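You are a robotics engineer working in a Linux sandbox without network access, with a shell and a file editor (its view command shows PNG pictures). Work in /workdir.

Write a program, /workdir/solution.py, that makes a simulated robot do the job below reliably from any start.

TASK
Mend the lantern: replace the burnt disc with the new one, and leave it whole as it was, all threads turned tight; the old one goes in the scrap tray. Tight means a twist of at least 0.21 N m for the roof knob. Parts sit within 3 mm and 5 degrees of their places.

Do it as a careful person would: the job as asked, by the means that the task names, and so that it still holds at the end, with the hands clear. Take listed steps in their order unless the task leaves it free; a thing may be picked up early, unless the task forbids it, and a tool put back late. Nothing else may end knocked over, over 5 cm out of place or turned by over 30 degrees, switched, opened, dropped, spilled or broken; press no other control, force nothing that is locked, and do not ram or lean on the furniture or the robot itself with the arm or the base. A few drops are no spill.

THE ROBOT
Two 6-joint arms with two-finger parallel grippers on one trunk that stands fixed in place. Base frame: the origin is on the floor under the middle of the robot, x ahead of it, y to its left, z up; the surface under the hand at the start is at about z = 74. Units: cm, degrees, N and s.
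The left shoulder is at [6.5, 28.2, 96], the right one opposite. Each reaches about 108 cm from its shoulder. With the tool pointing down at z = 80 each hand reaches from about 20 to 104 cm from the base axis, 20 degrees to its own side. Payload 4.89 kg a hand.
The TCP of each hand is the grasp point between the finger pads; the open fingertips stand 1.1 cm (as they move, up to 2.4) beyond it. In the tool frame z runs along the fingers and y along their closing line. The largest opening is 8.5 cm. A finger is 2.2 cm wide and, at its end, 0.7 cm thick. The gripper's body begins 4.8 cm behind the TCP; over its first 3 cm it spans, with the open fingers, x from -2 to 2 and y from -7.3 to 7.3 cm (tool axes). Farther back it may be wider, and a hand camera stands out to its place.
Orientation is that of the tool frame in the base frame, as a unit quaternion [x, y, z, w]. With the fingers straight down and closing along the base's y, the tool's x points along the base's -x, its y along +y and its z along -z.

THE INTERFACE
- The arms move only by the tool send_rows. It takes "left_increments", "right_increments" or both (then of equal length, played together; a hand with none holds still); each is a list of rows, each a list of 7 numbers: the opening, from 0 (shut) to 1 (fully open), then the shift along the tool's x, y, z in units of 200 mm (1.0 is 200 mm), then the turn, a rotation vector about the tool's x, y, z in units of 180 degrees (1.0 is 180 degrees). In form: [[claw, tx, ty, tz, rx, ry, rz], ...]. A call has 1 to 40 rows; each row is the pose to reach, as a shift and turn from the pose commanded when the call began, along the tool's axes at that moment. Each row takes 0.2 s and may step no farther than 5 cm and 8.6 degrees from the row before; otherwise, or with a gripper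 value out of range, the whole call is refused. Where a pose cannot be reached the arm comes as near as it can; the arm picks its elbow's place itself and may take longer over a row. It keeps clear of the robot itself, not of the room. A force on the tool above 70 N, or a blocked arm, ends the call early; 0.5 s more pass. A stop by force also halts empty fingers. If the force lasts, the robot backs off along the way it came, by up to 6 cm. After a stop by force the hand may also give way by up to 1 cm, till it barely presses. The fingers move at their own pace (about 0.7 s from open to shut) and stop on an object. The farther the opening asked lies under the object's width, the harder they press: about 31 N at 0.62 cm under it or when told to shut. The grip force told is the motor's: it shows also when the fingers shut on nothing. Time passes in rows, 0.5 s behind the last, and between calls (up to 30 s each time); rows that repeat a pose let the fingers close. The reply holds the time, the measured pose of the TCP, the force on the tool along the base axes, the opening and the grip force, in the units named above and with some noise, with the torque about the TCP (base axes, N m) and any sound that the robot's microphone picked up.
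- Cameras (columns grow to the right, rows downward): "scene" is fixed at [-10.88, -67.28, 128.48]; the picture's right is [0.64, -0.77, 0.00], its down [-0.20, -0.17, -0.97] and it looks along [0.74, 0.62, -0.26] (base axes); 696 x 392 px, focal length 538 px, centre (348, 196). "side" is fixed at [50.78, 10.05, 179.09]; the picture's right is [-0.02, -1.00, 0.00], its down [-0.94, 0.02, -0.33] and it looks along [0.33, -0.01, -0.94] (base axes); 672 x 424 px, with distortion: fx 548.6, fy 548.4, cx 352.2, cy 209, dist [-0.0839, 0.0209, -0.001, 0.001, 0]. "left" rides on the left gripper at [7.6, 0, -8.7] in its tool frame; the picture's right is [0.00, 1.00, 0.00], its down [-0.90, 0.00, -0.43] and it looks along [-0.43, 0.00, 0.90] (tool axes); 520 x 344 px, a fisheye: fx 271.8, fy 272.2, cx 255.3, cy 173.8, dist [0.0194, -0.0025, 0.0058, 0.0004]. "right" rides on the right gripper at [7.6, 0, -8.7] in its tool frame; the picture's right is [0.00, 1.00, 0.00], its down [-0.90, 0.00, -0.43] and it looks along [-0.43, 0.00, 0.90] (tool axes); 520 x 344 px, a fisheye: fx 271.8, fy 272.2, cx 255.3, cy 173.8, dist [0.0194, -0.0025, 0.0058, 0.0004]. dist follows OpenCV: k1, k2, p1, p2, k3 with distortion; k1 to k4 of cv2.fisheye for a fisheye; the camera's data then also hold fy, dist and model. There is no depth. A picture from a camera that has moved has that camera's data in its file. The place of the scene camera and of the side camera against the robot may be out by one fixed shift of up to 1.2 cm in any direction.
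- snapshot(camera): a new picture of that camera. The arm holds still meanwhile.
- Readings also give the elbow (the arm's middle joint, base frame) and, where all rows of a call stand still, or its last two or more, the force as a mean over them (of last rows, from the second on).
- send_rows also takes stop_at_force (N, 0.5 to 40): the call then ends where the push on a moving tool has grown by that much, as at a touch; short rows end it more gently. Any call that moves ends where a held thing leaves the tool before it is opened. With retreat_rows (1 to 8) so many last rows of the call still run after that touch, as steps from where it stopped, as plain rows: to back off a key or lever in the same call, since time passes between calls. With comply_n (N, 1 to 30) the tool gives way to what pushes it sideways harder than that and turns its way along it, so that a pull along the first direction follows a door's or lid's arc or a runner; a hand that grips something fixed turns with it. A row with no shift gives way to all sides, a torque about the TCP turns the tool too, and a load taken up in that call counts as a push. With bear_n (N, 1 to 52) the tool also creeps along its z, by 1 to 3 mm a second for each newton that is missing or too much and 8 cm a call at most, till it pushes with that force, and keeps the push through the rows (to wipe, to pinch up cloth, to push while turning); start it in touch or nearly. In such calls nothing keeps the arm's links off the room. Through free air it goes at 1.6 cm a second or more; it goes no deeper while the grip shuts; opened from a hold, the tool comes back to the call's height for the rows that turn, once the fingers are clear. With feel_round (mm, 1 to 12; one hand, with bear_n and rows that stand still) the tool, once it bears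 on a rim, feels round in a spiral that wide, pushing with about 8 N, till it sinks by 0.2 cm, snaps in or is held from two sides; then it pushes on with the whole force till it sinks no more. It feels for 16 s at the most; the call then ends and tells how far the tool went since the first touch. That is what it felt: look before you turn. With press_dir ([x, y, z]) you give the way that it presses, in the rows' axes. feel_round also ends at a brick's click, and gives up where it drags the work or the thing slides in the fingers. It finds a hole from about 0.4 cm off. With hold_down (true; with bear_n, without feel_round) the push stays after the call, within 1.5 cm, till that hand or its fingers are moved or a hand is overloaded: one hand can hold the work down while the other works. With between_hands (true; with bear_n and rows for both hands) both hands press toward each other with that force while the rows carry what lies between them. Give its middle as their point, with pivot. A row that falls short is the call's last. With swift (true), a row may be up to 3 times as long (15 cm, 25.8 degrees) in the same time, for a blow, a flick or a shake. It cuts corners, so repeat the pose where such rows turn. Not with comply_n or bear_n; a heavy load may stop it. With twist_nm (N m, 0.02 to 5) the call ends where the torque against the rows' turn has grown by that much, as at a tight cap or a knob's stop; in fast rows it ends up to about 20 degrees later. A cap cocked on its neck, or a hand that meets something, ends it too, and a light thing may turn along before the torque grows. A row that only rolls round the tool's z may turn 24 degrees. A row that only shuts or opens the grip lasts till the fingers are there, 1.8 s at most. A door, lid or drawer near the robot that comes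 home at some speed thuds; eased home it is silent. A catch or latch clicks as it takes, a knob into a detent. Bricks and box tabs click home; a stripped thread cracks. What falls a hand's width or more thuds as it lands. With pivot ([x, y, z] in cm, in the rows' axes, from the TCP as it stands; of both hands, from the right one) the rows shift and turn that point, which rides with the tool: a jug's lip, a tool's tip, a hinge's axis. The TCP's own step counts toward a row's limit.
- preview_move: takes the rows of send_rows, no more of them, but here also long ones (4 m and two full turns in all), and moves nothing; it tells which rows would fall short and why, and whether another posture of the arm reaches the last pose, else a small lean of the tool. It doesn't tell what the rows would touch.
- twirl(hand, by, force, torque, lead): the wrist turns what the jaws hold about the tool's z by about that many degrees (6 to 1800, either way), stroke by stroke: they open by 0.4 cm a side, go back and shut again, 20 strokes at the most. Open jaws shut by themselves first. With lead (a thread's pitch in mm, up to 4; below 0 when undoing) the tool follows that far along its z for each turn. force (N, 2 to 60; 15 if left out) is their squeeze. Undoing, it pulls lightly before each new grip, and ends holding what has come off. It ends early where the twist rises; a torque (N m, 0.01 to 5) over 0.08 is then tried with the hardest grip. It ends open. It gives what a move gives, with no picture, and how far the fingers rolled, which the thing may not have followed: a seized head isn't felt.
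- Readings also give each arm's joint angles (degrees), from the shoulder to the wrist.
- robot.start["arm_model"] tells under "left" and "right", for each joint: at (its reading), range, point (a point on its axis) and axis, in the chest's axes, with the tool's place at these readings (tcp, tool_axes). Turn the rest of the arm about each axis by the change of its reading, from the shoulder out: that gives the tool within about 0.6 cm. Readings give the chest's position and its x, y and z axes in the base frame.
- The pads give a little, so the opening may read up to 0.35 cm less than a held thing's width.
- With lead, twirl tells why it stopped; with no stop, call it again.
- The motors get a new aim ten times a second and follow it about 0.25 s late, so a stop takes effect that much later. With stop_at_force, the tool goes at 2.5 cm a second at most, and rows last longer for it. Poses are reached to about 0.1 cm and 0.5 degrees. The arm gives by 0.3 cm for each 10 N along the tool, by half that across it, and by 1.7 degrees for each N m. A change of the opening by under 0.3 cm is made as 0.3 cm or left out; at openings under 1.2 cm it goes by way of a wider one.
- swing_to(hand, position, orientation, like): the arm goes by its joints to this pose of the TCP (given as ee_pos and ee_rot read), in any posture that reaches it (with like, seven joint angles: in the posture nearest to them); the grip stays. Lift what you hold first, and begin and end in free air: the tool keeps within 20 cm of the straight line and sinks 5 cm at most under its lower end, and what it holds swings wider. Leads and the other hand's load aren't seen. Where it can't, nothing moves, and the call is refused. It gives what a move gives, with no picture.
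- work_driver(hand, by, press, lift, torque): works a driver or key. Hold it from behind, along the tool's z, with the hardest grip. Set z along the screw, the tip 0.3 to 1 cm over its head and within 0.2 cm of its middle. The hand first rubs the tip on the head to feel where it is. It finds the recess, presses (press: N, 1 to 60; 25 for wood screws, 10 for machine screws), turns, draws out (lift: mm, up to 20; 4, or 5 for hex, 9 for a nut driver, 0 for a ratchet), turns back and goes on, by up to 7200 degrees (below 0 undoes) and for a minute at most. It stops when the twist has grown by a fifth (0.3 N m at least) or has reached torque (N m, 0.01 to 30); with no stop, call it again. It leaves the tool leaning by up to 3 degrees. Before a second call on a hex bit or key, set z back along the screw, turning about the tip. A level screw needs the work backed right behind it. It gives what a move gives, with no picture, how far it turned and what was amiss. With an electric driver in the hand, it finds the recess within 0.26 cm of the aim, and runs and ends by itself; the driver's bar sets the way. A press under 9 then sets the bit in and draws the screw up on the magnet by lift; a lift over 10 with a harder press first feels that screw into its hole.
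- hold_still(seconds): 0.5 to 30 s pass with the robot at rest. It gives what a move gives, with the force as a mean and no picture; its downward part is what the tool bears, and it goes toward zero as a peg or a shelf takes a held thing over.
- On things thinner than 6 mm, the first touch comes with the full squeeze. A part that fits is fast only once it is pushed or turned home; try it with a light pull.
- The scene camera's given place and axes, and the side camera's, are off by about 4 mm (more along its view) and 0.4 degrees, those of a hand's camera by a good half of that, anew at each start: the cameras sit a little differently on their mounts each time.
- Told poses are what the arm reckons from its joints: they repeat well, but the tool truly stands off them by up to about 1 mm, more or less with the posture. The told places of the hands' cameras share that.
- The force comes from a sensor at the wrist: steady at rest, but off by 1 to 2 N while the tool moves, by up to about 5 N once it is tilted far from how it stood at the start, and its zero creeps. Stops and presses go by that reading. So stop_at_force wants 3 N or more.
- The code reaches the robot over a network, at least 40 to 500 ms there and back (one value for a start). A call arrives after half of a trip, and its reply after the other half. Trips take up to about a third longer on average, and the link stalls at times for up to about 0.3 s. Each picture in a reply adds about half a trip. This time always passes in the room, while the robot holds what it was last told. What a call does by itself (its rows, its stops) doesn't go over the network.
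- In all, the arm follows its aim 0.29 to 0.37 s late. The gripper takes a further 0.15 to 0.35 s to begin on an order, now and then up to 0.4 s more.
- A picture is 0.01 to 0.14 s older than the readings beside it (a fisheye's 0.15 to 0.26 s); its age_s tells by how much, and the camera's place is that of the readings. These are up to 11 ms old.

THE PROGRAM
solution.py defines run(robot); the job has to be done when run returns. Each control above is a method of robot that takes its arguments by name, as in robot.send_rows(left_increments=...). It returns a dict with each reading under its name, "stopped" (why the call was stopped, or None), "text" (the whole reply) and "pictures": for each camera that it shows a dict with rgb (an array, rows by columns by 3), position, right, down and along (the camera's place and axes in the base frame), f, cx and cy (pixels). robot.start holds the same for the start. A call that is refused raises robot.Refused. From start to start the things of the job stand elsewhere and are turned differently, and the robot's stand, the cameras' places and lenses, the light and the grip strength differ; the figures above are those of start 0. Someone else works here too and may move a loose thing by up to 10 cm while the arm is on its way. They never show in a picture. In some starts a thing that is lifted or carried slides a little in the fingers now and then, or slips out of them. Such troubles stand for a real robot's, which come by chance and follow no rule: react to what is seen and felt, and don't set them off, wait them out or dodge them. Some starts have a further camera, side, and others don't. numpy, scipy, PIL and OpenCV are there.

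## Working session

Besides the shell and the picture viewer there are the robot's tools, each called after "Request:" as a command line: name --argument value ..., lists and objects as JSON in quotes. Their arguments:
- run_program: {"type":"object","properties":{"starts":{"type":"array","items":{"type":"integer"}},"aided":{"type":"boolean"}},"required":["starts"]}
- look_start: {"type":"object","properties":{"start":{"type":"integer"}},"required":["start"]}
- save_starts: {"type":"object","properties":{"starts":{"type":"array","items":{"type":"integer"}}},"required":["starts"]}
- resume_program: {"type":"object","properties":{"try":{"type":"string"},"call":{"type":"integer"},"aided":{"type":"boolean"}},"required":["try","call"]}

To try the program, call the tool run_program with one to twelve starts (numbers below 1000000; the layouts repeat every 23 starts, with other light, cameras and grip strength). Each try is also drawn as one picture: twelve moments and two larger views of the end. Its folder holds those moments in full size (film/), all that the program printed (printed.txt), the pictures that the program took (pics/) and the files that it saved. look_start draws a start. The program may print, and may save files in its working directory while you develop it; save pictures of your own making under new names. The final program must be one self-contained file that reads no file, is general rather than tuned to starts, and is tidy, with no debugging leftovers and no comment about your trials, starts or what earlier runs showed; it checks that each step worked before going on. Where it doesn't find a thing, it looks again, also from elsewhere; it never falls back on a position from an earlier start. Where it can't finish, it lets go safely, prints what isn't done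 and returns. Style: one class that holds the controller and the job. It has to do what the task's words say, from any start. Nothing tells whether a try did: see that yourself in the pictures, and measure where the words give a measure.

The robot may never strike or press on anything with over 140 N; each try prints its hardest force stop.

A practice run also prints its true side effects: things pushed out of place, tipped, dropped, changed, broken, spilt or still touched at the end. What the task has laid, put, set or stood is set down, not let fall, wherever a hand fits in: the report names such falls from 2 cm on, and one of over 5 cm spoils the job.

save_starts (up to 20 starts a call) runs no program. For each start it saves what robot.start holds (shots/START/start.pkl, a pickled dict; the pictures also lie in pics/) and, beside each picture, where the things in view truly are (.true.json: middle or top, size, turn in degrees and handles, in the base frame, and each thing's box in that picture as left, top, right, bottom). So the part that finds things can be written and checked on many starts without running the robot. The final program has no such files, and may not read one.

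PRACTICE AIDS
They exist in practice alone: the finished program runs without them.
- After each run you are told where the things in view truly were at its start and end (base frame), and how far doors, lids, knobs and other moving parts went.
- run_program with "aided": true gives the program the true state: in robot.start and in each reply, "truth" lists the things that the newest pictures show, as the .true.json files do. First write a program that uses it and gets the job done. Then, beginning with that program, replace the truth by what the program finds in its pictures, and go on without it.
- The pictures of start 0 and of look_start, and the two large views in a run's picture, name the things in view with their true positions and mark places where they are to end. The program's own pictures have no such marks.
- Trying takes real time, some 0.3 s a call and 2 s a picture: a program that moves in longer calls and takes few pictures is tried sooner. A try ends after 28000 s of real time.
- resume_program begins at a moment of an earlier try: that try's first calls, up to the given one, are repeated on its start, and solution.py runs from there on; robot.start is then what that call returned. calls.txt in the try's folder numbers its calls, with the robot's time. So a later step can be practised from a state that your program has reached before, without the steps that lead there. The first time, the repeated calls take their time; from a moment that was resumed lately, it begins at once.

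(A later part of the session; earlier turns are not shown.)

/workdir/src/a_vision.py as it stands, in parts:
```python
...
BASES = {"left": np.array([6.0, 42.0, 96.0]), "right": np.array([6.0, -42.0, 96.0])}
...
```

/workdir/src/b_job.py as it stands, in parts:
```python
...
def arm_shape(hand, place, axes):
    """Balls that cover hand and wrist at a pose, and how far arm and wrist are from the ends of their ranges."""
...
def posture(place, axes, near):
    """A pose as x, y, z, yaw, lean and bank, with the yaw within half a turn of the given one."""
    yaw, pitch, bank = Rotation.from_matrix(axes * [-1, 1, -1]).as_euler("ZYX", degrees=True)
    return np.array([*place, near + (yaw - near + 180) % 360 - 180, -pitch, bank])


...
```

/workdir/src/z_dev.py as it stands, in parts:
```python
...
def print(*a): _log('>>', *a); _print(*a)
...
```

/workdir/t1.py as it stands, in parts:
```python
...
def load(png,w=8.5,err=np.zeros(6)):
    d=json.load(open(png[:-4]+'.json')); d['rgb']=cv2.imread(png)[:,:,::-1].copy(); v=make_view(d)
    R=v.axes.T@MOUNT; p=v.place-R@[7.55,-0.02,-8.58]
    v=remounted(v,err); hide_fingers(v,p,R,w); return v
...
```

```bash
cd /workdir && cat > d14.py <<'E'
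from rp import *
import glob
rows=[]
for d in sorted(glob.glob('runs/018_*')):
    try: saved,log=pickle.load(open(d+'/log.pkl','rb'))
    except Exception as e: continue
    for n,name,kw,rep in log:
        for h in BASES:
            if h+'_increments' in kw:
                j=np.array(rep[h+'_joint angles']); p=np.array(rep[h+'_ee_pos']); a=Rotation.from_quat(rep[h+'_ee_rot']).as_matrix()
                b,sp=arm_shape(h,p,a); st=np.linalg.norm(b[-1,:3]-BASES[h])
                rows.append((j[3],st,sp,*posture(p,a,0),int(d[-2:]),n))
a=np.array(rows); a=a[a[:,0].argsort()]
for lo,hi in ((0,3),(3,6),(6,12),(12,18),(18,24),(24,30),(30,40)):
    s=a[(a[:,0]>=lo)&(a[:,0]<hi)]; print(lo,hi,len(s),np.percentile(s[:,1],[0,50,100]))
print(a[(a[:,0]<8)&(a[:,-2]!=60)][::4].round(1))
E
python3 d14.py; grep -n -B12 -A6 "^ 342" runs/018_start65/dev.txt | cut -c1-200 | head -60
```

```text
0 3 81 [81.63 81.7  81.76]
3 6 23 [81.62 81.66 81.72]
6 12 11 [81.24 81.39 81.6 ]
12 18 6 [80.84 80.99 81.14]
18 24 31 [79.92 80.17 80.72]
24 30 74 [78.93 79.51 79.91]
30 40 486 [76.82 78.06 78.94]
[[   1.1   81.7    0.    72.7   79.5   84.1   23.3  -33.8    0.3   72.   360. ]
 [   1.1   81.7   -0.    76.2   75.    82.9   -7.2  -37.8    0.4   65.   344. ]
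 [   1.1   81.7   -0.    76.2   75.    82.9   -7.2  -37.8    0.4   65.   343. ]
 [   1.1   81.7   -0.    89.7   45.4   81.4   39.   -22.7   -0.5   70.   313. ]
 [   1.1   81.7   -0.    72.3   79.3   88.2   23.4  -33.1    0.5   72.   362. ]
 [   1.5   81.7    0.    98.7   45.1   84.3  -17.5    2.4    0.4   58.   281. ]
 [   1.6   81.7    0.    88.1   65.5   84.8 -175.7    0.5   46.5   62.   352. ]
 [   1.7   81.7    0.    72.1   79.2   90.2   23.2  -32.4    0.2   72.   367. ]
 [   2.1   81.7   -0.    89.9   45.2   98.    83.5  -45.8    0.1   62.   241. ]
 [   2.3   81.7    0.    90.    44.6   99.5   70.6  -21.    -0.4   65.   446. ]
 [   2.5   81.6    0.1   88.2   65.5   84.8 -175.7    0.4   46.5   62.   351. ]
 [   2.6   81.7   -0.    87.9   64.9   85.7 -178.3   -0.    45.2   62.   360. ]
 [   3.9   81.7    0.    89.    46.7  103.9   85.4  -40.3   -0.6   70.   289. ]
 [   4.1   81.7    0.    72.4   79.2   85.9   23.3  -33.9    0.3   72.   358. ]]
```

```bash
cd /workdir && for x in "65 330 350" "72 346 368" "70 298 314" "58 272 284" "62 340 362"; do set -- $x; echo "== $1"; awk -v a=$2 -v b=$3 '{n=$1; if (n ~ /^[0-9]+$/) on=(n>=a && n<=b); if (on) print}' runs/018_start$1/dev.txt | grep -v "search\|grip(" | cut -c1-210 | head -24; done
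```

```text
== 65
 332 1072.7   sits(small louvre) -> True TRUE [86.1, 20.0, 86.3] zc-h/2 85.00 yaw 115.0 tilt 0
 332 1072.7 locate(globe) [left]
 335 1079.8 locate(globe) -> [65.98 72.03 74.  ] mounted False lost False TRUE [66.0, 72.0, 78.7] zc-h/2 73.95 yaw -88.0 tilt 0
 335 1079.8 take(globe, yaw84/lean45/bank0) [left]
 338 1086.3   hover(globe, yaw84/lean45/bank0, 2.02) -> [66.02 72.05 74.  ] mount  TRUE [66.0, 72.0, 78.7] zc-h/2 73.95 yaw -88.0 tilt 0
 339 1090.9   probe([59.92 71.47 83.91], 6) -> False at [59.92 71.49 83.94] F [2.4, -1.5, 3.1] Tz 0.27 w 1.99
 341 1096.4 probe([59.92 71.47 87.91], 15) -> False at [59.92 71.49 87.94] F [2.3, -0.9, 1.1] Tz 0.24 w 0.55
 343 1104.2 probe([77.1  75.26 81.14], 3) -> False at [76.25 75.   82.93] F [-1.4, -2.1, 1.7] Tz -0.32 w 0.53
TOPPLED globe
LANDED globe TRUE [69.0, 69.6, 80.1] zc-h/2 75.35 yaw -74.0 tilt 90
SAMPLE globe 348
 348 1110.0 install(globe) [left]
 348 1110.0   locate(globe) [left]
== 72
 348 1162.2   sits(small louvre) -> True TRUE [86.0, 20.0, 86.3] zc-h/2 85.00 yaw -118.0 tilt 0
 348 1162.2 locate(globe) [left]
 351 1169.4 locate(globe) -> [66.05 71.93 74.  ] mounted False lost False TRUE [66.0, 72.0, 78.7] zc-h/2 73.95 yaw 105.0 tilt 0
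 351 1169.4 take(globe, yaw84/lean45/bank0) [left]
 354 1175.3   hover(globe, yaw84/lean45/bank0, 2.02) -> [66.04 72.01 74.  ] mount  TRUE [66.0, 72.0, 78.7] zc-h/2 73.95 yaw 105.0 tilt 0
 355 1179.8   probe([59.94 71.43 83.91], 6) -> False at [60.   71.39 83.91] F [-0.2, -0.5, 3.0] Tz -0.03 w 2.05
 357 1185.2 probe([59.94 71.43 87.91], 15) -> False at [59.96 71.44 87.89] F [-0.8, 0.1, 0.7] Tz -0.11 w 0.53
 359 1192.0 probe([74.06 80.3  81.15], 3) -> False at [72.74 79.46 84.07] F [1.4, -1.7, -0.5] Tz -0.16 w 0.53
TOPPLED globe
LANDED globe TRUE [70.9, 71.2, 80.2] zc-h/2 75.45 yaw -160.0 tilt 90
SAMPLE globe 364
 364 1197.1 install(globe) [left]
 364 1197.1   locate(globe) [left]
== 70
 302  922.1     inspect(knob, [89.85 44.78 75.1 ]) -> mid [89.68 44.92 75.55] tilt 90.0 up [-0.24  0.97  0.  ] TRUE [89.7, 44.8, 75.5] zc-h/2 74.40 yaw -165.0 tilt 90
 302  922.1   locate(knob) -> [89.68 44.92 74.95] mounted False lost True TRUE [89.7, 44.8, 75.5] zc-h/2 74.40 yaw -165.0 tilt 90
 302  922.1   turn_knob([89.95 43.86 75.55], [-0.24  0.97  0.  ]) [left]
 302  922.1     reach_for(knob, [16]) -> left [89.53 45.89 76.95] yaw-80/lean40/bank0
 305  932.5     probe([89.53 45.89 76.95], 6) -> False at [89.53 45.86 76.97] F [-0.5, -1.6, 1.3] Tz 0.11 w 4.99
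 307  937.9     probe([89.53 45.89 80.95], 15) -> False at [89.54 45.87 80.95] F [-0.6, -1.5, -0.2] Tz 0.09 w 2.95
 309  947.0     probe([90.   45.4  75.18], 4) -> True at [89.92 45.46 76.93] F [0.4, 0.7, 1.2] Tz 0.01 w 2.95
 311  950.2   locate(knob) [left]
== 58
 274  847.2   hover(small louvre, yaw54/lean45/bank0, 4.20) -> [99.94 48.   74.  ] mount  TRUE [100.0, 48.0, 75.3] zc-h/2 74.00 yaw -29.0 tilt 0
 275  852.1   probe([99.21 47.   77.66], 6) -> False at [99.21 47.02 77.62] F [0.5, 0.3, 0.0] Tz 0.05 w 4.2
 277  857.6 probe([99.21 47.   81.66], 15) -> False at [99.24 47.03 81.64] F [0.8, 0.2, -1.0] Tz 0.08 w 2.35
 279  864.2 probe([98.9  44.29 78.02], 3) -> True at [98.89 45.01 79.89] F [0.4, -1.3, -0.1] Tz 0.01 w 2.35
TOPPLED small louvre
LANDED small louvre TRUE [98.4, 45.0, 75.3] zc-h/2 74.00 yaw -97.0 tilt 0
 284  870.0 install(small louvre) [left]
 284  870.0   locate(small louvre) [left]
== 62
 340 1080.8     inspect(new disc, [71.18 12.13 76.47]) -> mid [69.99 11.29 75.26] tilt 179.5 up [ 0.01 -0.   -1.  ] TRUE [70.0, 11.3, 74.9] zc-h/2 74.00 yaw 122.0 tilt 180
 340 1080.8   locate(new disc) -> [69.99 11.29 74.41] mounted False lost True TRUE [70.0, 11.3, 74.9] zc-h/2 74.00 yaw 122.0 tilt 180
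 340 1080.8   turn_plate(new disc, [69.99 11.29 76.16], [ 0.01 -0.   -1.  ]) [left]
 340 1080.8     reach_for(new disc, [144]) -> left [71.56 17.21 77.49] yaw-15/lean0/bank-50
 343 1102.6     probe([71.56 17.21 77.49], 6) -> False at [71.56 17.18 77.47] F [0.1, 1.0, 2.7] Tz 0.06 w 2.49
 345 1113.5     probe([71.56 17.21 89.03], 15) -> False at [71.54 17.17 88.99] F [0.6, 0.8, 1.6] Tz -0.02 w 0.29
 347 1126.8     probe([89.97 60.86 82.17], 3) -> True at [89.93 60.85 82.72] F [0.0, 0.5, 1.9] Tz 0.03 w 0.29
 349 1134.7     probe([89.42 62.91 77.18], 8) -> False at [89.37 62.88 77.19] F [0.2, 0.3, 2.2] Tz 0.04 w 2.49
 350 1136.9   locate(new disc) [left]
 359 1148.5     inspect(new disc, [91.1  55.99 74.86]) -> mid [91.14 56.15 74.98] tilt 0.1 up [ 0. -0.  1.] TRUE [91.2, 56.1, 74.9] zc-h/2 74.00 yaw 57.0 tilt 0
 359 1148.5   locate(new disc) -> [91.14 56.15 74.  ] mounted False lost False TRUE [91.2, 56.1, 74.9] zc-h/2 74.00 yaw 57.0 tilt 0
 359 1148.5   fetch(left, new disc, 37) [left]
 359 1148.5     take(new disc, yaw-36/lean37/bank-0) [left]
```

```bash
cd /workdir && grep -n "hover.*mount \[" -A12 runs/018_start65/dev.txt | grep -v "search\|grip(" | cut -c1-250 | head -50; python3 - <<'E'
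import pickle,glob
for d in sorted(glob.glob('/workdir/runs/016_*')):
    saved,log=pickle.load(open(d+'/log.pkl','rb'))
    print(d[-7:],[n for n,name,kw,rep in log if 'out of reach' in rep['text']], end='; ')
saved,log=pickle.load(open('/workdir/runs/018_start62/log.pkl','rb'))
print([ (k,v) for k,v in log[350][3].items() if k not in('text','truth')])
E
```

```text
466: 509 1577.6       hover(burnt disc, yaw30/lean-0/bank0, 4.40) -> [64.58 -1.75 74.  ] mount [ 0.01 -0.   -0.   -0.07 -0.03 -0.01] TRUE [65.1, -1.9, 74.9] zc-h/2 74.00 yaw -88.0 tilt 0
467- 510 1582.5       probe([64.58 -1.75 76.83], 6) -> False at [64.56 -1.77 76.75] F [-1.2, 0.1, 0.1] Tz 0.03 w 4.44
469- 512 1588.1     probe([64.58 -1.75 80.83], 15) -> False at [64.53 -1.76 80.84] F [-1.4, 0.2, -2.2] Tz 0.03 w 2.4
470- 512 1588.1   set_down([ 91.16 -18.68  74.4 ], yaw30/lean-0/bank0, 7.80) [right]
471- 514 1591.8     sense() -> foot [ 91.36 -18.47  81.78] d_offset [-0.27  0.    0.4 ] up [-2.05 -1.29] TRUE [91.4, -18.4, 83.1] zc-h/2 82.20 yaw -82.0 tilt 0
472- 516 1593.3     sense() -> foot [ 91.26 -18.61  82.13] d_offset [-0.21 -0.    0.39] up [-0.7  -0.27] TRUE [91.4, -18.6, 83.5] zc-h/2 82.60 yaw -82.0 tilt 2
473- 517 1601.4       probe([ 91.04 -18.75  76.17], 4) -> True at [ 91.03 -18.71  77.23] F [-1.3, 0.6, -1.6] Tz 0.05 w 2.4
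474- 517 1601.4     lower([ 91.16 -18.68  74.4 ]) -> -0.44 at [ 91.03 -18.71  77.23] F [-1.3, 0.6, -1.6] Tz 0.05 w 2.4
475- 518 1601.4     sense() -> foot [ 90.82 -18.83  73.49] d_offset [ 0.15 -0.    0.87] up [0.13 0.09] TRUE [91.3, -18.6, 75.4] zc-h/2 74.50 yaw -82.0 tilt 0
476->> the burnt disc did not come to stand where it should
477- 518 1601.4 recover() [right]
478- 519 1605.7   probe([ 91.04 -18.74  81.23], 15) -> False at [ 91.03 -18.78  81.28] F [-1.3, 0.0, -2.0] Tz 0.03 w 2.4
--
502: 544 1680.3       hover(burnt disc, yaw30/lean-0/bank0, 4.40) -> [65.7   2.26 74.  ] mount [ 0.01 -0.   -0.   -0.07 -0.03 -0.01] TRUE [66.2, 2.1, 74.9] zc-h/2 74.00 yaw -82.0 tilt 0
503- 545 1685.0       probe([65.7   2.26 76.83], 6) -> False at [65.76  2.28 76.82] F [-1.2, -0.4, -0.3] Tz 0.04 w 4.44
505- 547 1690.6     probe([65.7   2.26 80.83], 15) -> False at [65.75  2.25 80.81] F [-1.0, 0.3, -2.1] Tz 0.01 w 2.4
506- 547 1690.6   set_down([ 90.78 -18.18  74.4 ], yaw30/lean-0/bank0, 7.80) [right]
507- 549 1694.4     sense() -> foot [ 90.45 -18.43  82.83] d_offset [ 0.33 -0.   -0.65] up [3.37 2.12] TRUE [91.0, -18.1, 83.1] zc-h/2 82.20 yaw -82.0 tilt 0
508- 551 1695.8     sense() -> foot [ 90.76 -18.23  82.56] d_offset [ 0.23  0.   -1.07] up [3.12 1.42] TRUE [91.3, -17.9, 82.5] zc-h/2 81.60 yaw -82.0 tilt 4
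509- 552 1702.8       probe([ 90.95 -18.08  74.75], 4) -> True at [ 90.98 -18.11  77.46] F [-1.7, -0.4, -1.8] Tz 0.02 w 2.4
510- 552 1702.8     lower([ 90.78 -18.18  74.4 ]) -> 1.21 at [ 90.98 -18.11  77.46] F [-1.7, -0.4, -1.8] Tz 0.02 w 2.4
511- 553 1702.8     sense() -> foot [ 90.73 -18.24  75.62] d_offset [ 0.3   0.   -1.08] up [5.19 2.71] TRUE [91.3, -17.9, 75.6] zc-h/2 74.70 yaw -82.0 tilt 0
512->> the burnt disc did not come to stand where it should
513- 553 1702.8 recover() [right]
514- 554 1707.1   probe([ 90.95 -18.09  81.46], 15) -> False at [ 90.94 -18.19  81.49] F [-1.6, -0.2, -2.3] Tz 0.02 w 2.4
--
537: 577 1784.1       hover(burnt disc, yaw30/lean-0/bank0, 4.40) -> [64.19 19.55 74.  ] mount [ 0.01 -0.   -0.   -0.07 -0.03 -0.01] TRUE [64.7, 19.4, 74.9] zc-h/2 74.00 yaw -82.0 tilt 0
538- 578 1788.7       probe([64.19 19.55 76.83], 6) -> False at [64.25 19.54 76.89] F [-0.9, -0.2, -0.5] Tz 0.04 w 4.39
540- 580 1794.3     probe([64.19 19.55 80.83], 15) -> False at [64.25 19.51 80.86] F [-1.9, 0.3, -2.3] Tz 0.02 w 2.4
541- 580 1794.3   set_down([ 90.83 -18.17  74.4 ], yaw30/lean-0/bank0, 7.80) [right]
542- 582 1799.0     sense() -> foot [ 90.53 -18.33  82.95] d_offset [ 0.31 -0.   -0.61] up [2.78 1.73] TRUE [91.0, -18.0, 83.2] zc-h/2 82.30 yaw -82.0 tilt 1
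543- 584 1800.5     sense() -> foot [ 90.81 -18.21  82.62] d_offset [ 0.27 -0.   -1.01] up [2.41 1.52] TRUE [91.4, -17.9, 82.5] zc-h/2 81.60 yaw -82.0 tilt 4
544- 585 1807.8       probe([ 91.03 -18.05  74.8 ], 4) -> True at [ 91.04 -18.01  77.27] F [-1.8, -0.3, 0.7] Tz 0.02 w 2.4
545- 585 1807.8     lower([ 90.83 -18.17  74.4 ]) -> 0.97 at [ 91.04 -18.01  77.27] F [-1.8, -0.3, 0.7] Tz 0.02 w 2.4
546- 586 1807.8     sense() -> foot [ 90.82 -18.14  75.38] d_offset [ 0.28 -0.   -1.02] up [5.81 3.46] TRUE [91.4, -17.8, 75.3] zc-h/2 74.40 yaw -82.0 tilt 0
547->> the burnt disc did not come to stand where it should
548- 586 1807.8 recover() [right]
549- 587 1812.0   probe([ 91.02 -18.06  81.27], 15) -> False at [ 91.07 -18.01  81.26] F [-1.5, -0.3, -2.3] Tz 0.01 w 2.4
--
572: 610 1884.5       hover(burnt disc, yaw30/lean-0/bank0, 4.40) -> [ 68.2  -14.39  74.  ] mount [ 0.01 -0.   -0.   -0.07 -0.03 -0.01] TRUE [68.7, -14.6, 74.9] zc-h/2 74.00 yaw -82.0 tilt 0
573- 611 1889.2       probe([ 68.2  -14.39  76.83], 6) -> False at [ 68.19 -14.35  76.82] F [-1.5, -0.6, -0.7] Tz 0.03 w 4.44
575- 613 1894.8     probe([ 68.2  -14.39  80.83], 15) -> False at [ 68.23 -14.38  80.77] F [-1.1, 0.1, -2.2] Tz 0.02 w 2.4
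576- 613 1894.8   set_down([ 90.75 -18.18  74.4 ], yaw30/lean-0/bank0, 7.80) [right]
577- 615 1898.0     sense() -> foot [ 90.39 -18.39  82.8 ] d_offset [ 0.3  -0.   -0.67] up [2.69 1.6 ] TRUE [90.9, -18.1, 83.0] zc-h/2 82.10 yaw -82.0 tilt 0
578- 617 1899.4     sense() -> foot [ 90.82 -18.18  82.25] d_offset [ 0.19 -0.   -0.73] up [1.3  0.88] TRUE [91.3, -17.9, 82.5] zc-h/2 81.60 yaw -82.0 tilt 3
579- 618 1906.5       probe([ 90.87 -18.1   75.07], 4) -> True at [ 90.91 -18.07  77.38] F [-0.6, -0.1, -1.6] Tz 0.02 w 2.4
580- 618 1906.5     lower([ 90.75 -18.18  74.4 ]) -> 0.81 at [ 90.91 -18.07  77.38] F [-0.6, -0.1, -1.6] Tz 0.02 w 2.4
581- 619 1906.5     sense() -> foot [ 90.81 -18.13  74.99] d_offset [ 0.17 -0.   -0.51] up [1.87 1.21] TRUE [91.3, -17.9, 75.5] zc-h/2 74.60 yaw -82.0 tilt 0
584- 624 1914.7   locate_tray() -> [ 90.79 -18.18  74.  ] {'name': 'scrap tray', 'centre': [91.0, -18.5, 76.7], 'size': [18.0, 18.0, 5.5], 'yaw': -90.0, 'tilt': 0, 'foot_top_z': [74.0, 79.5], 'n': 624}
start14 []; start23 []; start24 []; start27 []; start29 []; start30 []; start31 []; start32 []; start33 []; start36 []; start38 []; start39 []; [('stopped', None), ('time_s', 1138.9), ('left_ee_pos', [88.15, 65.49, 84.82]), ('left_ee_rot', [0.918, 0.036, 0.012, 0.395]), ('left_force', [0.0, 0.1, 2.9]), ('left_wrist_torque', [0.31, 0.03, 0.03]), ('left_grip_width', 2.49), ('left_finger_force', 0.1), ('left_joint angles', [-35.4, 81.6, 0.0, 2.5, 55.2, 51.7, 138.9]), ('left_elbow', [40.71, 65.8, 102.21]), ('left hand out of reach, approached as far as the arm can', 'row 3 (row 3: joint 3 at its end (1 is at the shoulder); short by 0.4 cm and 4.0 degrees)'), ('right_ee_pos', [52.01, -45.03, 109.99]), ('right_ee_rot', [0.178, 0.984, -0.001, 0.001]), ('right_force', [0.6, 0.3, 0.0]), ('right_wrist_torque',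 [-0.06, 0.07, -0.01]), ('right_grip_width', 8.51), ('right_finger_force', 0.0), ('right_joint angles', [-20.6, -6.7, 0.0, 102.6, 96.2, 90.1, -0.1]), ('right_elbow', [1.6, -39.6, 138.2]), ("left joints allow a turn about the tool's z of", [310.0, -30.0]), ('chest position', [0.02, 0.02, 95.99]), ('chest axes', [[1.0, -0.0001, 0.0001], [0.0001, 1.0, 0.0], [-0.0001, 0.0, 1.0]])]
```

```bash
cd /workdir && cat slips.py land.py | head -70; python3 slips.py 2>&1 | tail -50 | cut -c1-220
```

```text
import sys
from rp import *
NM={'knob': 'roof knob', 'roof': 'lantern roof', 'globe': 'lantern globe'}
for d in sorted(glob.glob(sys.argv[1])):
    r=Run(d[5:]); L={n:(name,kw,rep) for n,name,kw,rep in r.log}; lines=r.text.split('\n')
    for i,l in enumerate(lines):
        m=re.search(r'the ([a-z ]+) slipped',l)
        if not m: continue
        if not re.search(r'!(\d+)',lines[i-1]): continue
        n=int(re.search(r'!(\d+)',lines[i-1]).group(1)); rep=L[n][2]; h='left' if 'left_increments' in L[n][1] else 'right'
        g=[x for x in lines[:i] if 'grip(0)' in x][-1]; t0=float(g.split()[1]); p0=np.array(L[int(g.split()[0])][2][h+'_ee_pos'])
        tr=[t for k in range(n,n+7) if k in L for t in L[k][2].get('truth',[]) or [] if t['name']==NM.get(m.group(1),m.group(1))]
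        print(d[5:],n,m.group(1),'dt %.1f'%(rep['time_s']-t0),'from',(p0-r.rod).round(1),'at',(rep[h+'_ee_pos']-r.rod).round(1),'lands',tr and ((tr[-1]['centre']-r.rod).round(1),tr[-1]['tilt']))
import glob,sys,re
for f in sorted(glob.glob(sys.argv[1]+'/dev.txt')):
    L=open(f).read().split('\n'); print('==',f.split('/')[1])
    for i,l in enumerate(L):
        if l.startswith('LANDED'):
            bad=i+1<len(L) and L[i+1].startswith('SAMPLE')
            prev=[x for x in L[max(0,i-4):i] if x.startswith(('DROP','TOPPLED'))]
            if bad or len(sys.argv)>2 or 'TRUE' not in l: print('  ',re.sub(r'\s+',' ',(prev[-1] if prev else '')),'|',l.split('TRUE')[-1], L[i+1].split()[-1] if bad else '')
Traceback (most recent call last):
  File "/workdir/slips.py", line 4, in <module>
    for d in sorted(glob.glob(sys.argv[1])):
                              ~~~~~~~~^^^
IndexError: list index out of range
```

```bash
cd /workdir && python3 slips.py 'runs/01[0-8]_*' 2>&1 | tail -50 | cut -c1-200; python3 land.py 'runs/01[78]_*' all | grep -v "==" | cut -c1-150 | grep DROP | sort | head -130
```

```text
012_start11 199 globe dt 4.7 from [-24.7  15.2   9.8] at [-24.8  15.2  23. ] lands (array([-20.7,  14.7,   4.7]), 0)
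012_start12 170 small louvre dt 5.3 from [-0.7 22.3  3.8] at [-0.7 22.1 22.8] lands (array([ 1.1, 22.4,  1.3]), 0)
012_start14 58 roof dt 5.4 from [-0.  -0.  17.6] at [-0.1  0.  23.5] lands (array([-0. , -0.1, 15.1]), 0)
012_start14 89 small louvre dt 11.4 from [-0.8  0.  14.8] at [-15.8  15.    6.9] lands (array([-14.9,  14.7,   1.3]), 0)
012_start2 123 new disc dt 4.8 from [-18.6  -6.5   3. ] at [-18.6  -6.5  20.1] lands (array([-17.7,  -6.6,   0.9]), 0)
012_start2 187 small louvre dt 2.9 from [-12.8  34.1   3.8] at [-12.8  34.1   6.8] lands (array([-12. ,  33.9,   1.3]), 0)
013_start12 200 roof dt 5.3 from [-18.9  12.1   3.8] at [-18.9  12.1  17.6] lands (array([-19. ,  12.1,   1.3]), 0)
013_start14 108 burnt disc dt 4.5 from [-1.  0.  7.] at [-0.9  0.1 13.7] lands (array([-0. ,  0. ,  4.9]), 0)
013_start14 233 knob dt 5.7 from [-7.9 46.   2.7] at [-7.8 44.8 15.8] lands (array([-16.7,  52.3,   1.2]), 153)
013_start2 259 burnt disc dt 6.6 from [-17.1 -36.9   2.8] at [  4.5 -38.7  11. ] lands (array([  5.1, -38.8,   1.3]), 0)
013_start3 49 knob dt 79.5 from [ 0.  0. 19.] at [-7.9 46.1 12.5] lands (array([-7.9, 46.2,  1.1]), 0)
Traceback (most recent call last):
  File "/workdir/slips.py", line 5, in <module>
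    r=Run(d[5:]); L={n:(name,kw,rep) for n,name,kw,rep in r.log}; lines=r.text.split('\n')
  File "/workdir/rp.py", line 8, in __init__
    s.dir=f'/workdir/runs/{name}'; s.saved,s.log=pickle.load(open(s.dir+'/log.pkl','rb'))
                                                             ~~~~^^^^^^^^^^^^^^^^^^^^^^^
FileNotFoundError: [Errno 2] No such file or directory: '/workdir/runs/014_start16/log.pkl'
   DROP burnt disc from [ -2.54 -10.28 14.73] |  [76.7, 9.1, 75.2] zc-h/2 74.30 yaw -55.0 tilt 180 122
   DROP burnt disc from [ 2.01 -60.34 11.76] |  [90.1, -45.3, 74.9] zc-h/2 74.00 yaw 144.0 tilt 0 
   DROP burnt disc from [-5.94 -8.74 14.7 ] |  [79.8, 0.2, 77.6] zc-h/2 76.70 yaw -81.0 tilt 25 202
   DROP burnt disc from [-6.5 -6.01 19.5 ] |  [73.0, 20.3, 75.1] zc-h/2 74.20 yaw -81.0 tilt 2 279
   DROP burnt disc from [-8.28 -8.67 16.19] |  [77.4, 7.2, 77.5] zc-h/2 76.60 yaw -107.0 tilt 26 167
   DROP burnt disc from [-9.33 -5. 14.69] | LANDED burnt disc  
   DROP globe from [-1.05 2.74 19.7 ] |  [85.9, 20.0, 83.0] zc-h/2 78.25 yaw -83.0 tilt 0 
   DROP globe from [-2.11 5.47 19.5 ] |  [86.0, 14.8, 83.0] zc-h/2 78.25 yaw -87.0 tilt 0 
   DROP globe from [-3.71 9.59 17.26] |  [76.4, 38.7, 78.7] zc-h/2 73.95 yaw 76.0 tilt 180 333
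   DROP globe from [-4.22 10.94 15. ] |  [75.4, 56.5, 78.7] zc-h/2 73.95 yaw 111.0 tilt 180 74
   DROP globe from [-4.22 10.94 15. ] |  [86.0, 19.9, 83.0] zc-h/2 78.25 yaw -61.0 tilt 0 
   DROP globe from [-4.22 10.95 15. ] |  [75.6, 50.6, 78.7] zc-h/2 73.95 yaw 109.0 tilt 180 195
   DROP globe from [-4.75 12.33 13.26] |  [81.1, 32.3, 79.3] zc-h/2 74.55 yaw -58.0 tilt 6 74
   DROP globe from [-5.96 11.71 14. ] |  [75.8, 39.2, 78.7] zc-h/2 73.95 yaw 126.0 tilt 180 354
   DROP knob from [ 0. -0.01 19.7 ] |  [86.0, 10.0, 92.2] zc-h/2 91.10 yaw -157.0 tilt 0 
   DROP knob from [ 0. 0. 19.24] |  [86.0, 20.0, 92.2] zc-h/2 91.10 yaw 170.0 tilt 0 
   DROP knob from [ 0. 0. 19.7] |  [86.0, 20.0, 92.2] zc-h/2 91.10 yaw -146.0 tilt 0 
   DROP knob from [ 0. 0. 19.7] |  [86.0, 20.0, 92.2] zc-h/2 91.10 yaw -147.0 tilt 0 
   DROP knob from [ 0. 0. 19.7] |  [86.0, 25.0, 92.2] zc-h/2 91.10 yaw -120.0 tilt 0 
   DROP knob from [ 0.44 2.67 19.7 ] |  [86.0, 15.0, 92.2] zc-h/2 91.10 yaw 66.0 tilt 0 
   DROP knob from [ 0.44 2.98 19.5 ] |  [89.0, 30.2, 75.2] zc-h/2 74.10 yaw -105.0 tilt 153 330
   DROP knob from [ 0.76 4.56 19. ] |  [97.5, 33.2, 75.2] zc-h/2 74.10 yaw -114.0 tilt 153 417
   DROP knob from [ 1.11 6.67 18.5 ] |  [65.1, 57.4, 75.5] zc-h/2 74.40 yaw -78.0 tilt 90 54
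   DROP knob from [ 1.38 9.2 17.5 ] |  [93.7, 30.6, 75.1] zc-h/2 74.00 yaw 177.0 tilt 0 
   DROP knob from [ 1.52 9.12 17.5 ] |  [103.9, 28.9, 75.6] zc-h/2 74.50 yaw -83.0 tilt 60 463
   DROP knob from [ 1.64 9.82 17.5 ] |  [88.0, 37.1, 75.1] zc-h/2 74.00 yaw -133.0 tilt 0 
   DROP knob from [ 1.67 10.32 17.5 ] |  [108.8, 20.7, 75.1] zc-h/2 74.00 yaw 175.0 tilt 0 
   DROP knob from [ 1.74 10.65 17.5 ] |  [86.2, 35.8, 75.1] zc-h/2 74.00 yaw -172.0 tilt 0 
   DROP knob from [ 1.76 10.62 17.5 ] |  [107.5, 42.8, 75.1] zc-h/2 74.00 yaw 56.0 tilt 0 
   DROP knob from [ 2.43 14.67 15.5 ] |  [90.9, 38.9, 75.1] zc-h/2 74.00 yaw -34.0 tilt 180 54
   DROP knob from [-0. -0. 18.6] |  [86.0, 15.0, 92.2] zc-h/2 91.10 yaw -60.0 tilt 0 
   DROP knob from [-0. -0. 18.6] |  [86.0, 20.0, 92.2] zc-h/2 91.10 yaw -55.0 tilt 0 
   DROP knob from [-0. -0. 19.04] |  [86.0, 25.0, 92.2] zc-h/2 91.10 yaw -52.0 tilt 0 
   DROP knob from [-0. -0. 19.23] |  [86.0, 20.0, 92.2] zc-h/2 91.10 yaw -108.0 tilt 0 
   DROP knob from [-0. -0.01 19.7 ] |  [86.0, 10.0, 92.2] zc-h/2 91.10 yaw -75.0 tilt 0 
   DROP knob from [-0. 0.01 19.7 ] |  [86.0, 20.0, 92.2] zc-h/2 91.10 yaw 158.0 tilt 0 
   DROP knob from [-0.01 -0. 19.7 ] |  [86.0, 15.0, 92.2] zc-h/2 91.10 yaw -155.0 tilt 0 
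   DROP knob from [-0.01 -0. 19.7 ] |  [86.0, 20.0, 92.2] zc-h/2 91.10 yaw -69.0 tilt 0 
   DROP knob from [-0.01 0. 19.7 ] |  [86.0, 15.0, 92.2] zc-h/2 91.10 yaw -93.0 tilt 0 
   DROP large louvre from [ 5.61 -10.14 12.5 ] |  [91.2, 11.5, 77.9] zc-h/2 76.60 yaw -79.0 tilt 32 112
   DROP large louvre from [-2.15 -1.71 19.7 ] |  [86.0, 15.0, 81.1] zc-h/2 79.80 yaw -92.0 tilt 0 
   DROP large louvre from [-4. -7.25 19.5 ] |  [79.5, 7.8, 75.3] zc-h/2 74.00 yaw 55.0 tilt 180 131
   DROP large louvre from [-4.45 -8.61 17.08] |  [89.2, -0.6, 75.3] zc-h/2 74.00 yaw 83.0 tilt 180 202
   DROP large louvre from [-4.89 -8.88 14.89] |  [79.7, 8.9, 75.9] zc-h/2 74.60 yaw -56.0 tilt 7 253
   DROP large louvre from [-4.97 -1.7 19.5 ] |  [77.1, 11.8, 78.0] zc-h/2 76.70 yaw -91.0 tilt 34 226
   DROP large louvre from [-5.15 -6.44 19.5 ] | LANDED large louvre  
   DROP large louvre from [-6.64 -9.01 12.5 ] |  [77.6, 9.0, 75.3] zc-h/2 74.00 yaw -86.0 tilt 0 
   DROP large louvre from [-6.88 -6.09 19. ] |  [73.9, 10.2, 75.6] zc-h/2 74.30 yaw -68.0 tilt 4 432
   DROP large louvre from [-7.28 -2.91 19.5 ] |  [77.6, 20.2, 78.0] zc-h/2 76.70 yaw -113.0 tilt 33 262
   DROP large louvre from [-7.29 -2.58 19.5 ] |  [63.4, 22.6, 75.3] zc-h/2 74.00 yaw -56.0 tilt 180 117
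   DROP large louvre from [-7.87 -3. 19.5 ] |  [70.9, 15.4, 75.3] zc-h/2 74.00 yaw -85.0 tilt 0 
   DROP large louvre from [-7.92 -3.29 19.5 ] |  [79.0, 14.3, 78.1] zc-h/2 76.80 yaw -107.0 tilt 36 202
   DROP large louvre from [-8.14 -2.86 17.34] |  [76.5, 21.7, 77.9] zc-h/2 76.60 yaw -87.0 tilt 32 201
   DROP large louvre from [-8.96 -3.21 15.18] |  [77.6, 19.9, 78.0] zc-h/2 76.70 yaw -93.0 tilt 33 177
   DROP medium louvre from [-1.83 2.38 19.7 ] | LANDED medium louvre  
   DROP medium louvre from [-14.19 27.49 10.5 ] |  [68.2, 59.0, 75.3] zc-h/2 74.00 yaw 168.0 tilt 0 
   DROP medium louvre from [-2.42 -1.32 19.7 ] | LANDED medium louvre  
   DROP medium louvre from [-2.43 4.03 19.5 ] |  [84.9, 38.1, 75.7] zc-h/2 74.40 yaw -111.0 tilt 144 310
   DROP medium louvre from [-2.67 -0.78 19.7 ] |  [77.5, 21.5, 78.1] zc-h/2 76.80 yaw -67.0 tilt 47 222
   DROP medium louvre from [-3.77 7.13 19.5 ] |  [77.1, 22.3, 75.3] zc-h/2 74.00 yaw -40.0 tilt 180 145
   DROP medium louvre from [-5.46 7.09 19.5 ] |  [76.5, 31.0, 75.3] zc-h/2 74.00 yaw 99.0 tilt 180 94
   DROP medium louvre from [-5.68 8.24 14.95] |  [79.3, 43.3, 75.3] zc-h/2 74.00 yaw 160.0 tilt 0 
   DROP medium louvre from [-6.04 7.87 17.02] |  [78.9, 29.3, 75.3] zc-h/2 74.00 yaw -82.0 tilt 0 
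   DROP medium louvre from [-6.12 8.26 14.85] | LANDED medium louvre  
   DROP medium louvre from [-6.14 8.21 14.86] |  [80.0, 32.4, 77.8] zc-h/2 76.50 yaw -84.0 tilt 40 136
   DROP new disc from [ 2.48 -7.53 19.5 ] |  [89.2, 2.0, 75.6] zc-h/2 74.70 yaw -159.0 tilt 7 289
   DROP new disc from [-10.9 -4.02 16.77] |  [73.5, 15.3, 74.9] zc-h/2 74.00 yaw -118.0 tilt 0 
   DROP new disc from [-12.47 -4.69 12.34] |  [73.6, 15.3, 74.9] zc-h/2 74.00 yaw -120.0 tilt 0 
   DROP new disc from [-2.49 -1.52 19.7 ] |  [70.0, 11.3, 74.9] zc-h/2 74.00 yaw 122.0 tilt 180 321
   DROP new disc from [-4.86 -1.75 19.5 ] |  [74.0, 5.0, 74.9] zc-h/2 74.00 yaw 168.0 tilt 0 
   DROP new disc from [-5.04 -1.86 19.5 ] |  [70.2, 14.2, 74.9] zc-h/2 74.00 yaw -119.0 tilt 0 
   DROP new disc from [-7.02 -9.87 16.17] |  [77.5, 7.6, 74.9] zc-h/2 74.00 yaw 66.0 tilt 0 
   DROP new disc from [-9.81 -3.58 14.75] |  [73.9, 5.6, 74.9] zc-h/2 74.00 yaw 176.0 tilt 0 
   DROP roof from [-10.22 5.79 19.5 ] | LANDED roof  
   DROP roof from [-11.11 4.44 19.5 ] |  [87.5, 34.8, 75.9] zc-h/2 74.60 yaw -44.0 tilt 5 64
   DROP roof from [-12.46 4.99 17.75] |  [69.5, 26.0, 75.3] zc-h/2 74.00 yaw 61.0 tilt 0 
   DROP roof from [-17.58 7.01 13.01] |  [72.9, 25.5, 75.3] zc-h/2 74.00 yaw -87.0 tilt 0 
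   DROP roof from [-17.61 7.04 13. ] |  [71.2, 20.7, 75.3] zc-h/2 74.00 yaw -87.0 tilt 0 
   DROP roof from [-18.5 7.44 10.52] |  [64.3, 38.7, 75.3] zc-h/2 74.00 yaw -90.0 tilt 0 
   DROP roof from [-18.53 7.36 10.51] |  [65.6, 28.1, 75.3] zc-h/2 74.00 yaw -89.0 tilt 0 
   DROP roof from [-2.4 1.4 19.7] |  [86.0, 19.9, 89.1] zc-h/2 87.80 yaw -89.0 tilt 0 
   DROP roof from [-4.8 2.8 19.5] |  [86.0, 20.0, 89.1] zc-h/2 87.80 yaw -88.0 tilt 0 
   DROP roof from [-8.33 3.33 19.5 ] |  [74.0, 22.2, 75.3] zc-h/2 74.00 yaw -80.0 tilt 0 
   DROP small louvre from [ 4.95 10.02 13. ] |  [93.3, 35.6, 75.3] zc-h/2 74.00 yaw -81.0 tilt 0 
   DROP small louvre from [ 6.42 9.65 12.5 ] |  [97.2, 37.2, 75.3] zc-h/2 74.00 yaw 141.0 tilt 0 
   DROP small louvre from [-0.4 11.14 12.1 ] |  [85.3, 43.7, 75.5] zc-h/2 74.20 yaw -146.0 tilt 3 340
   DROP small louvre from [-0.69 2.8 19.7 ] |  [88.7, 37.7, 75.3] zc-h/2 74.00 yaw 93.0 tilt 180 246
   DROP small louvre from [-0.7 2.8 19.7] |  [86.0, 10.1, 86.3] zc-h/2 85.00 yaw -92.0 tilt 0 
   DROP small louvre from [-0.7 2.8 19.7] |  [86.0, 15.0, 86.3] zc-h/2 85.00 yaw -81.0 tilt 0 
   DROP small louvre from [-1.21 4.1 19.5 ] |  [71.1, 24.6, 75.7] zc-h/2 74.40 yaw -151.0 tilt 135 248
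   DROP small louvre from [-1.48 5.81 19.5 ] |  [69.5, 27.5, 75.7] zc-h/2 74.40 yaw -179.0 tilt 135 277
   DROP small louvre from [-2.11 8.4 18.5 ] |  [85.3, 52.3, 75.3] zc-h/2 74.00 yaw -142.0 tilt 0 
   DROP small louvre from [-2.12 8.41 18.5 ] |  [72.9, 41.6, 75.3] zc-h/2 74.00 yaw -162.0 tilt 0 
   DROP small louvre from [-2.2 10.09 13. ] |  [82.9, 32.6, 75.5] zc-h/2 74.20 yaw -180.0 tilt 3 483
   DROP small louvre from [-2.28 5.82 19.5 ] |  [79.7, 38.1, 75.7] zc-h/2 74.40 yaw 119.0 tilt 135 92
   DROP small louvre from [-2.33 9.34 16.17] |  [83.5, 30.0, 75.9] zc-h/2 74.60 yaw -81.0 tilt 11 456
   DROP small louvre from [-2.76 10.99 11.5 ] |  [81.7, 34.4, 75.3] zc-h/2 74.00 yaw -160.0 tilt 0 
   DROP small louvre from [-2.8 11.19 11.5 ] |  [71.6, 38.5, 75.7] zc-h/2 74.40 yaw 129.0 tilt 135 108
   DROP small louvre from [-2.8 11.21 11.5 ] |  [80.4, 45.9, 75.3] zc-h/2 74.00 yaw 179.0 tilt 0 
   DROP small louvre from [-4.38 10.55 11.5 ] |  [79.7, 22.8, 75.3] zc-h/2 74.00 yaw -172.0 tilt 0 
```

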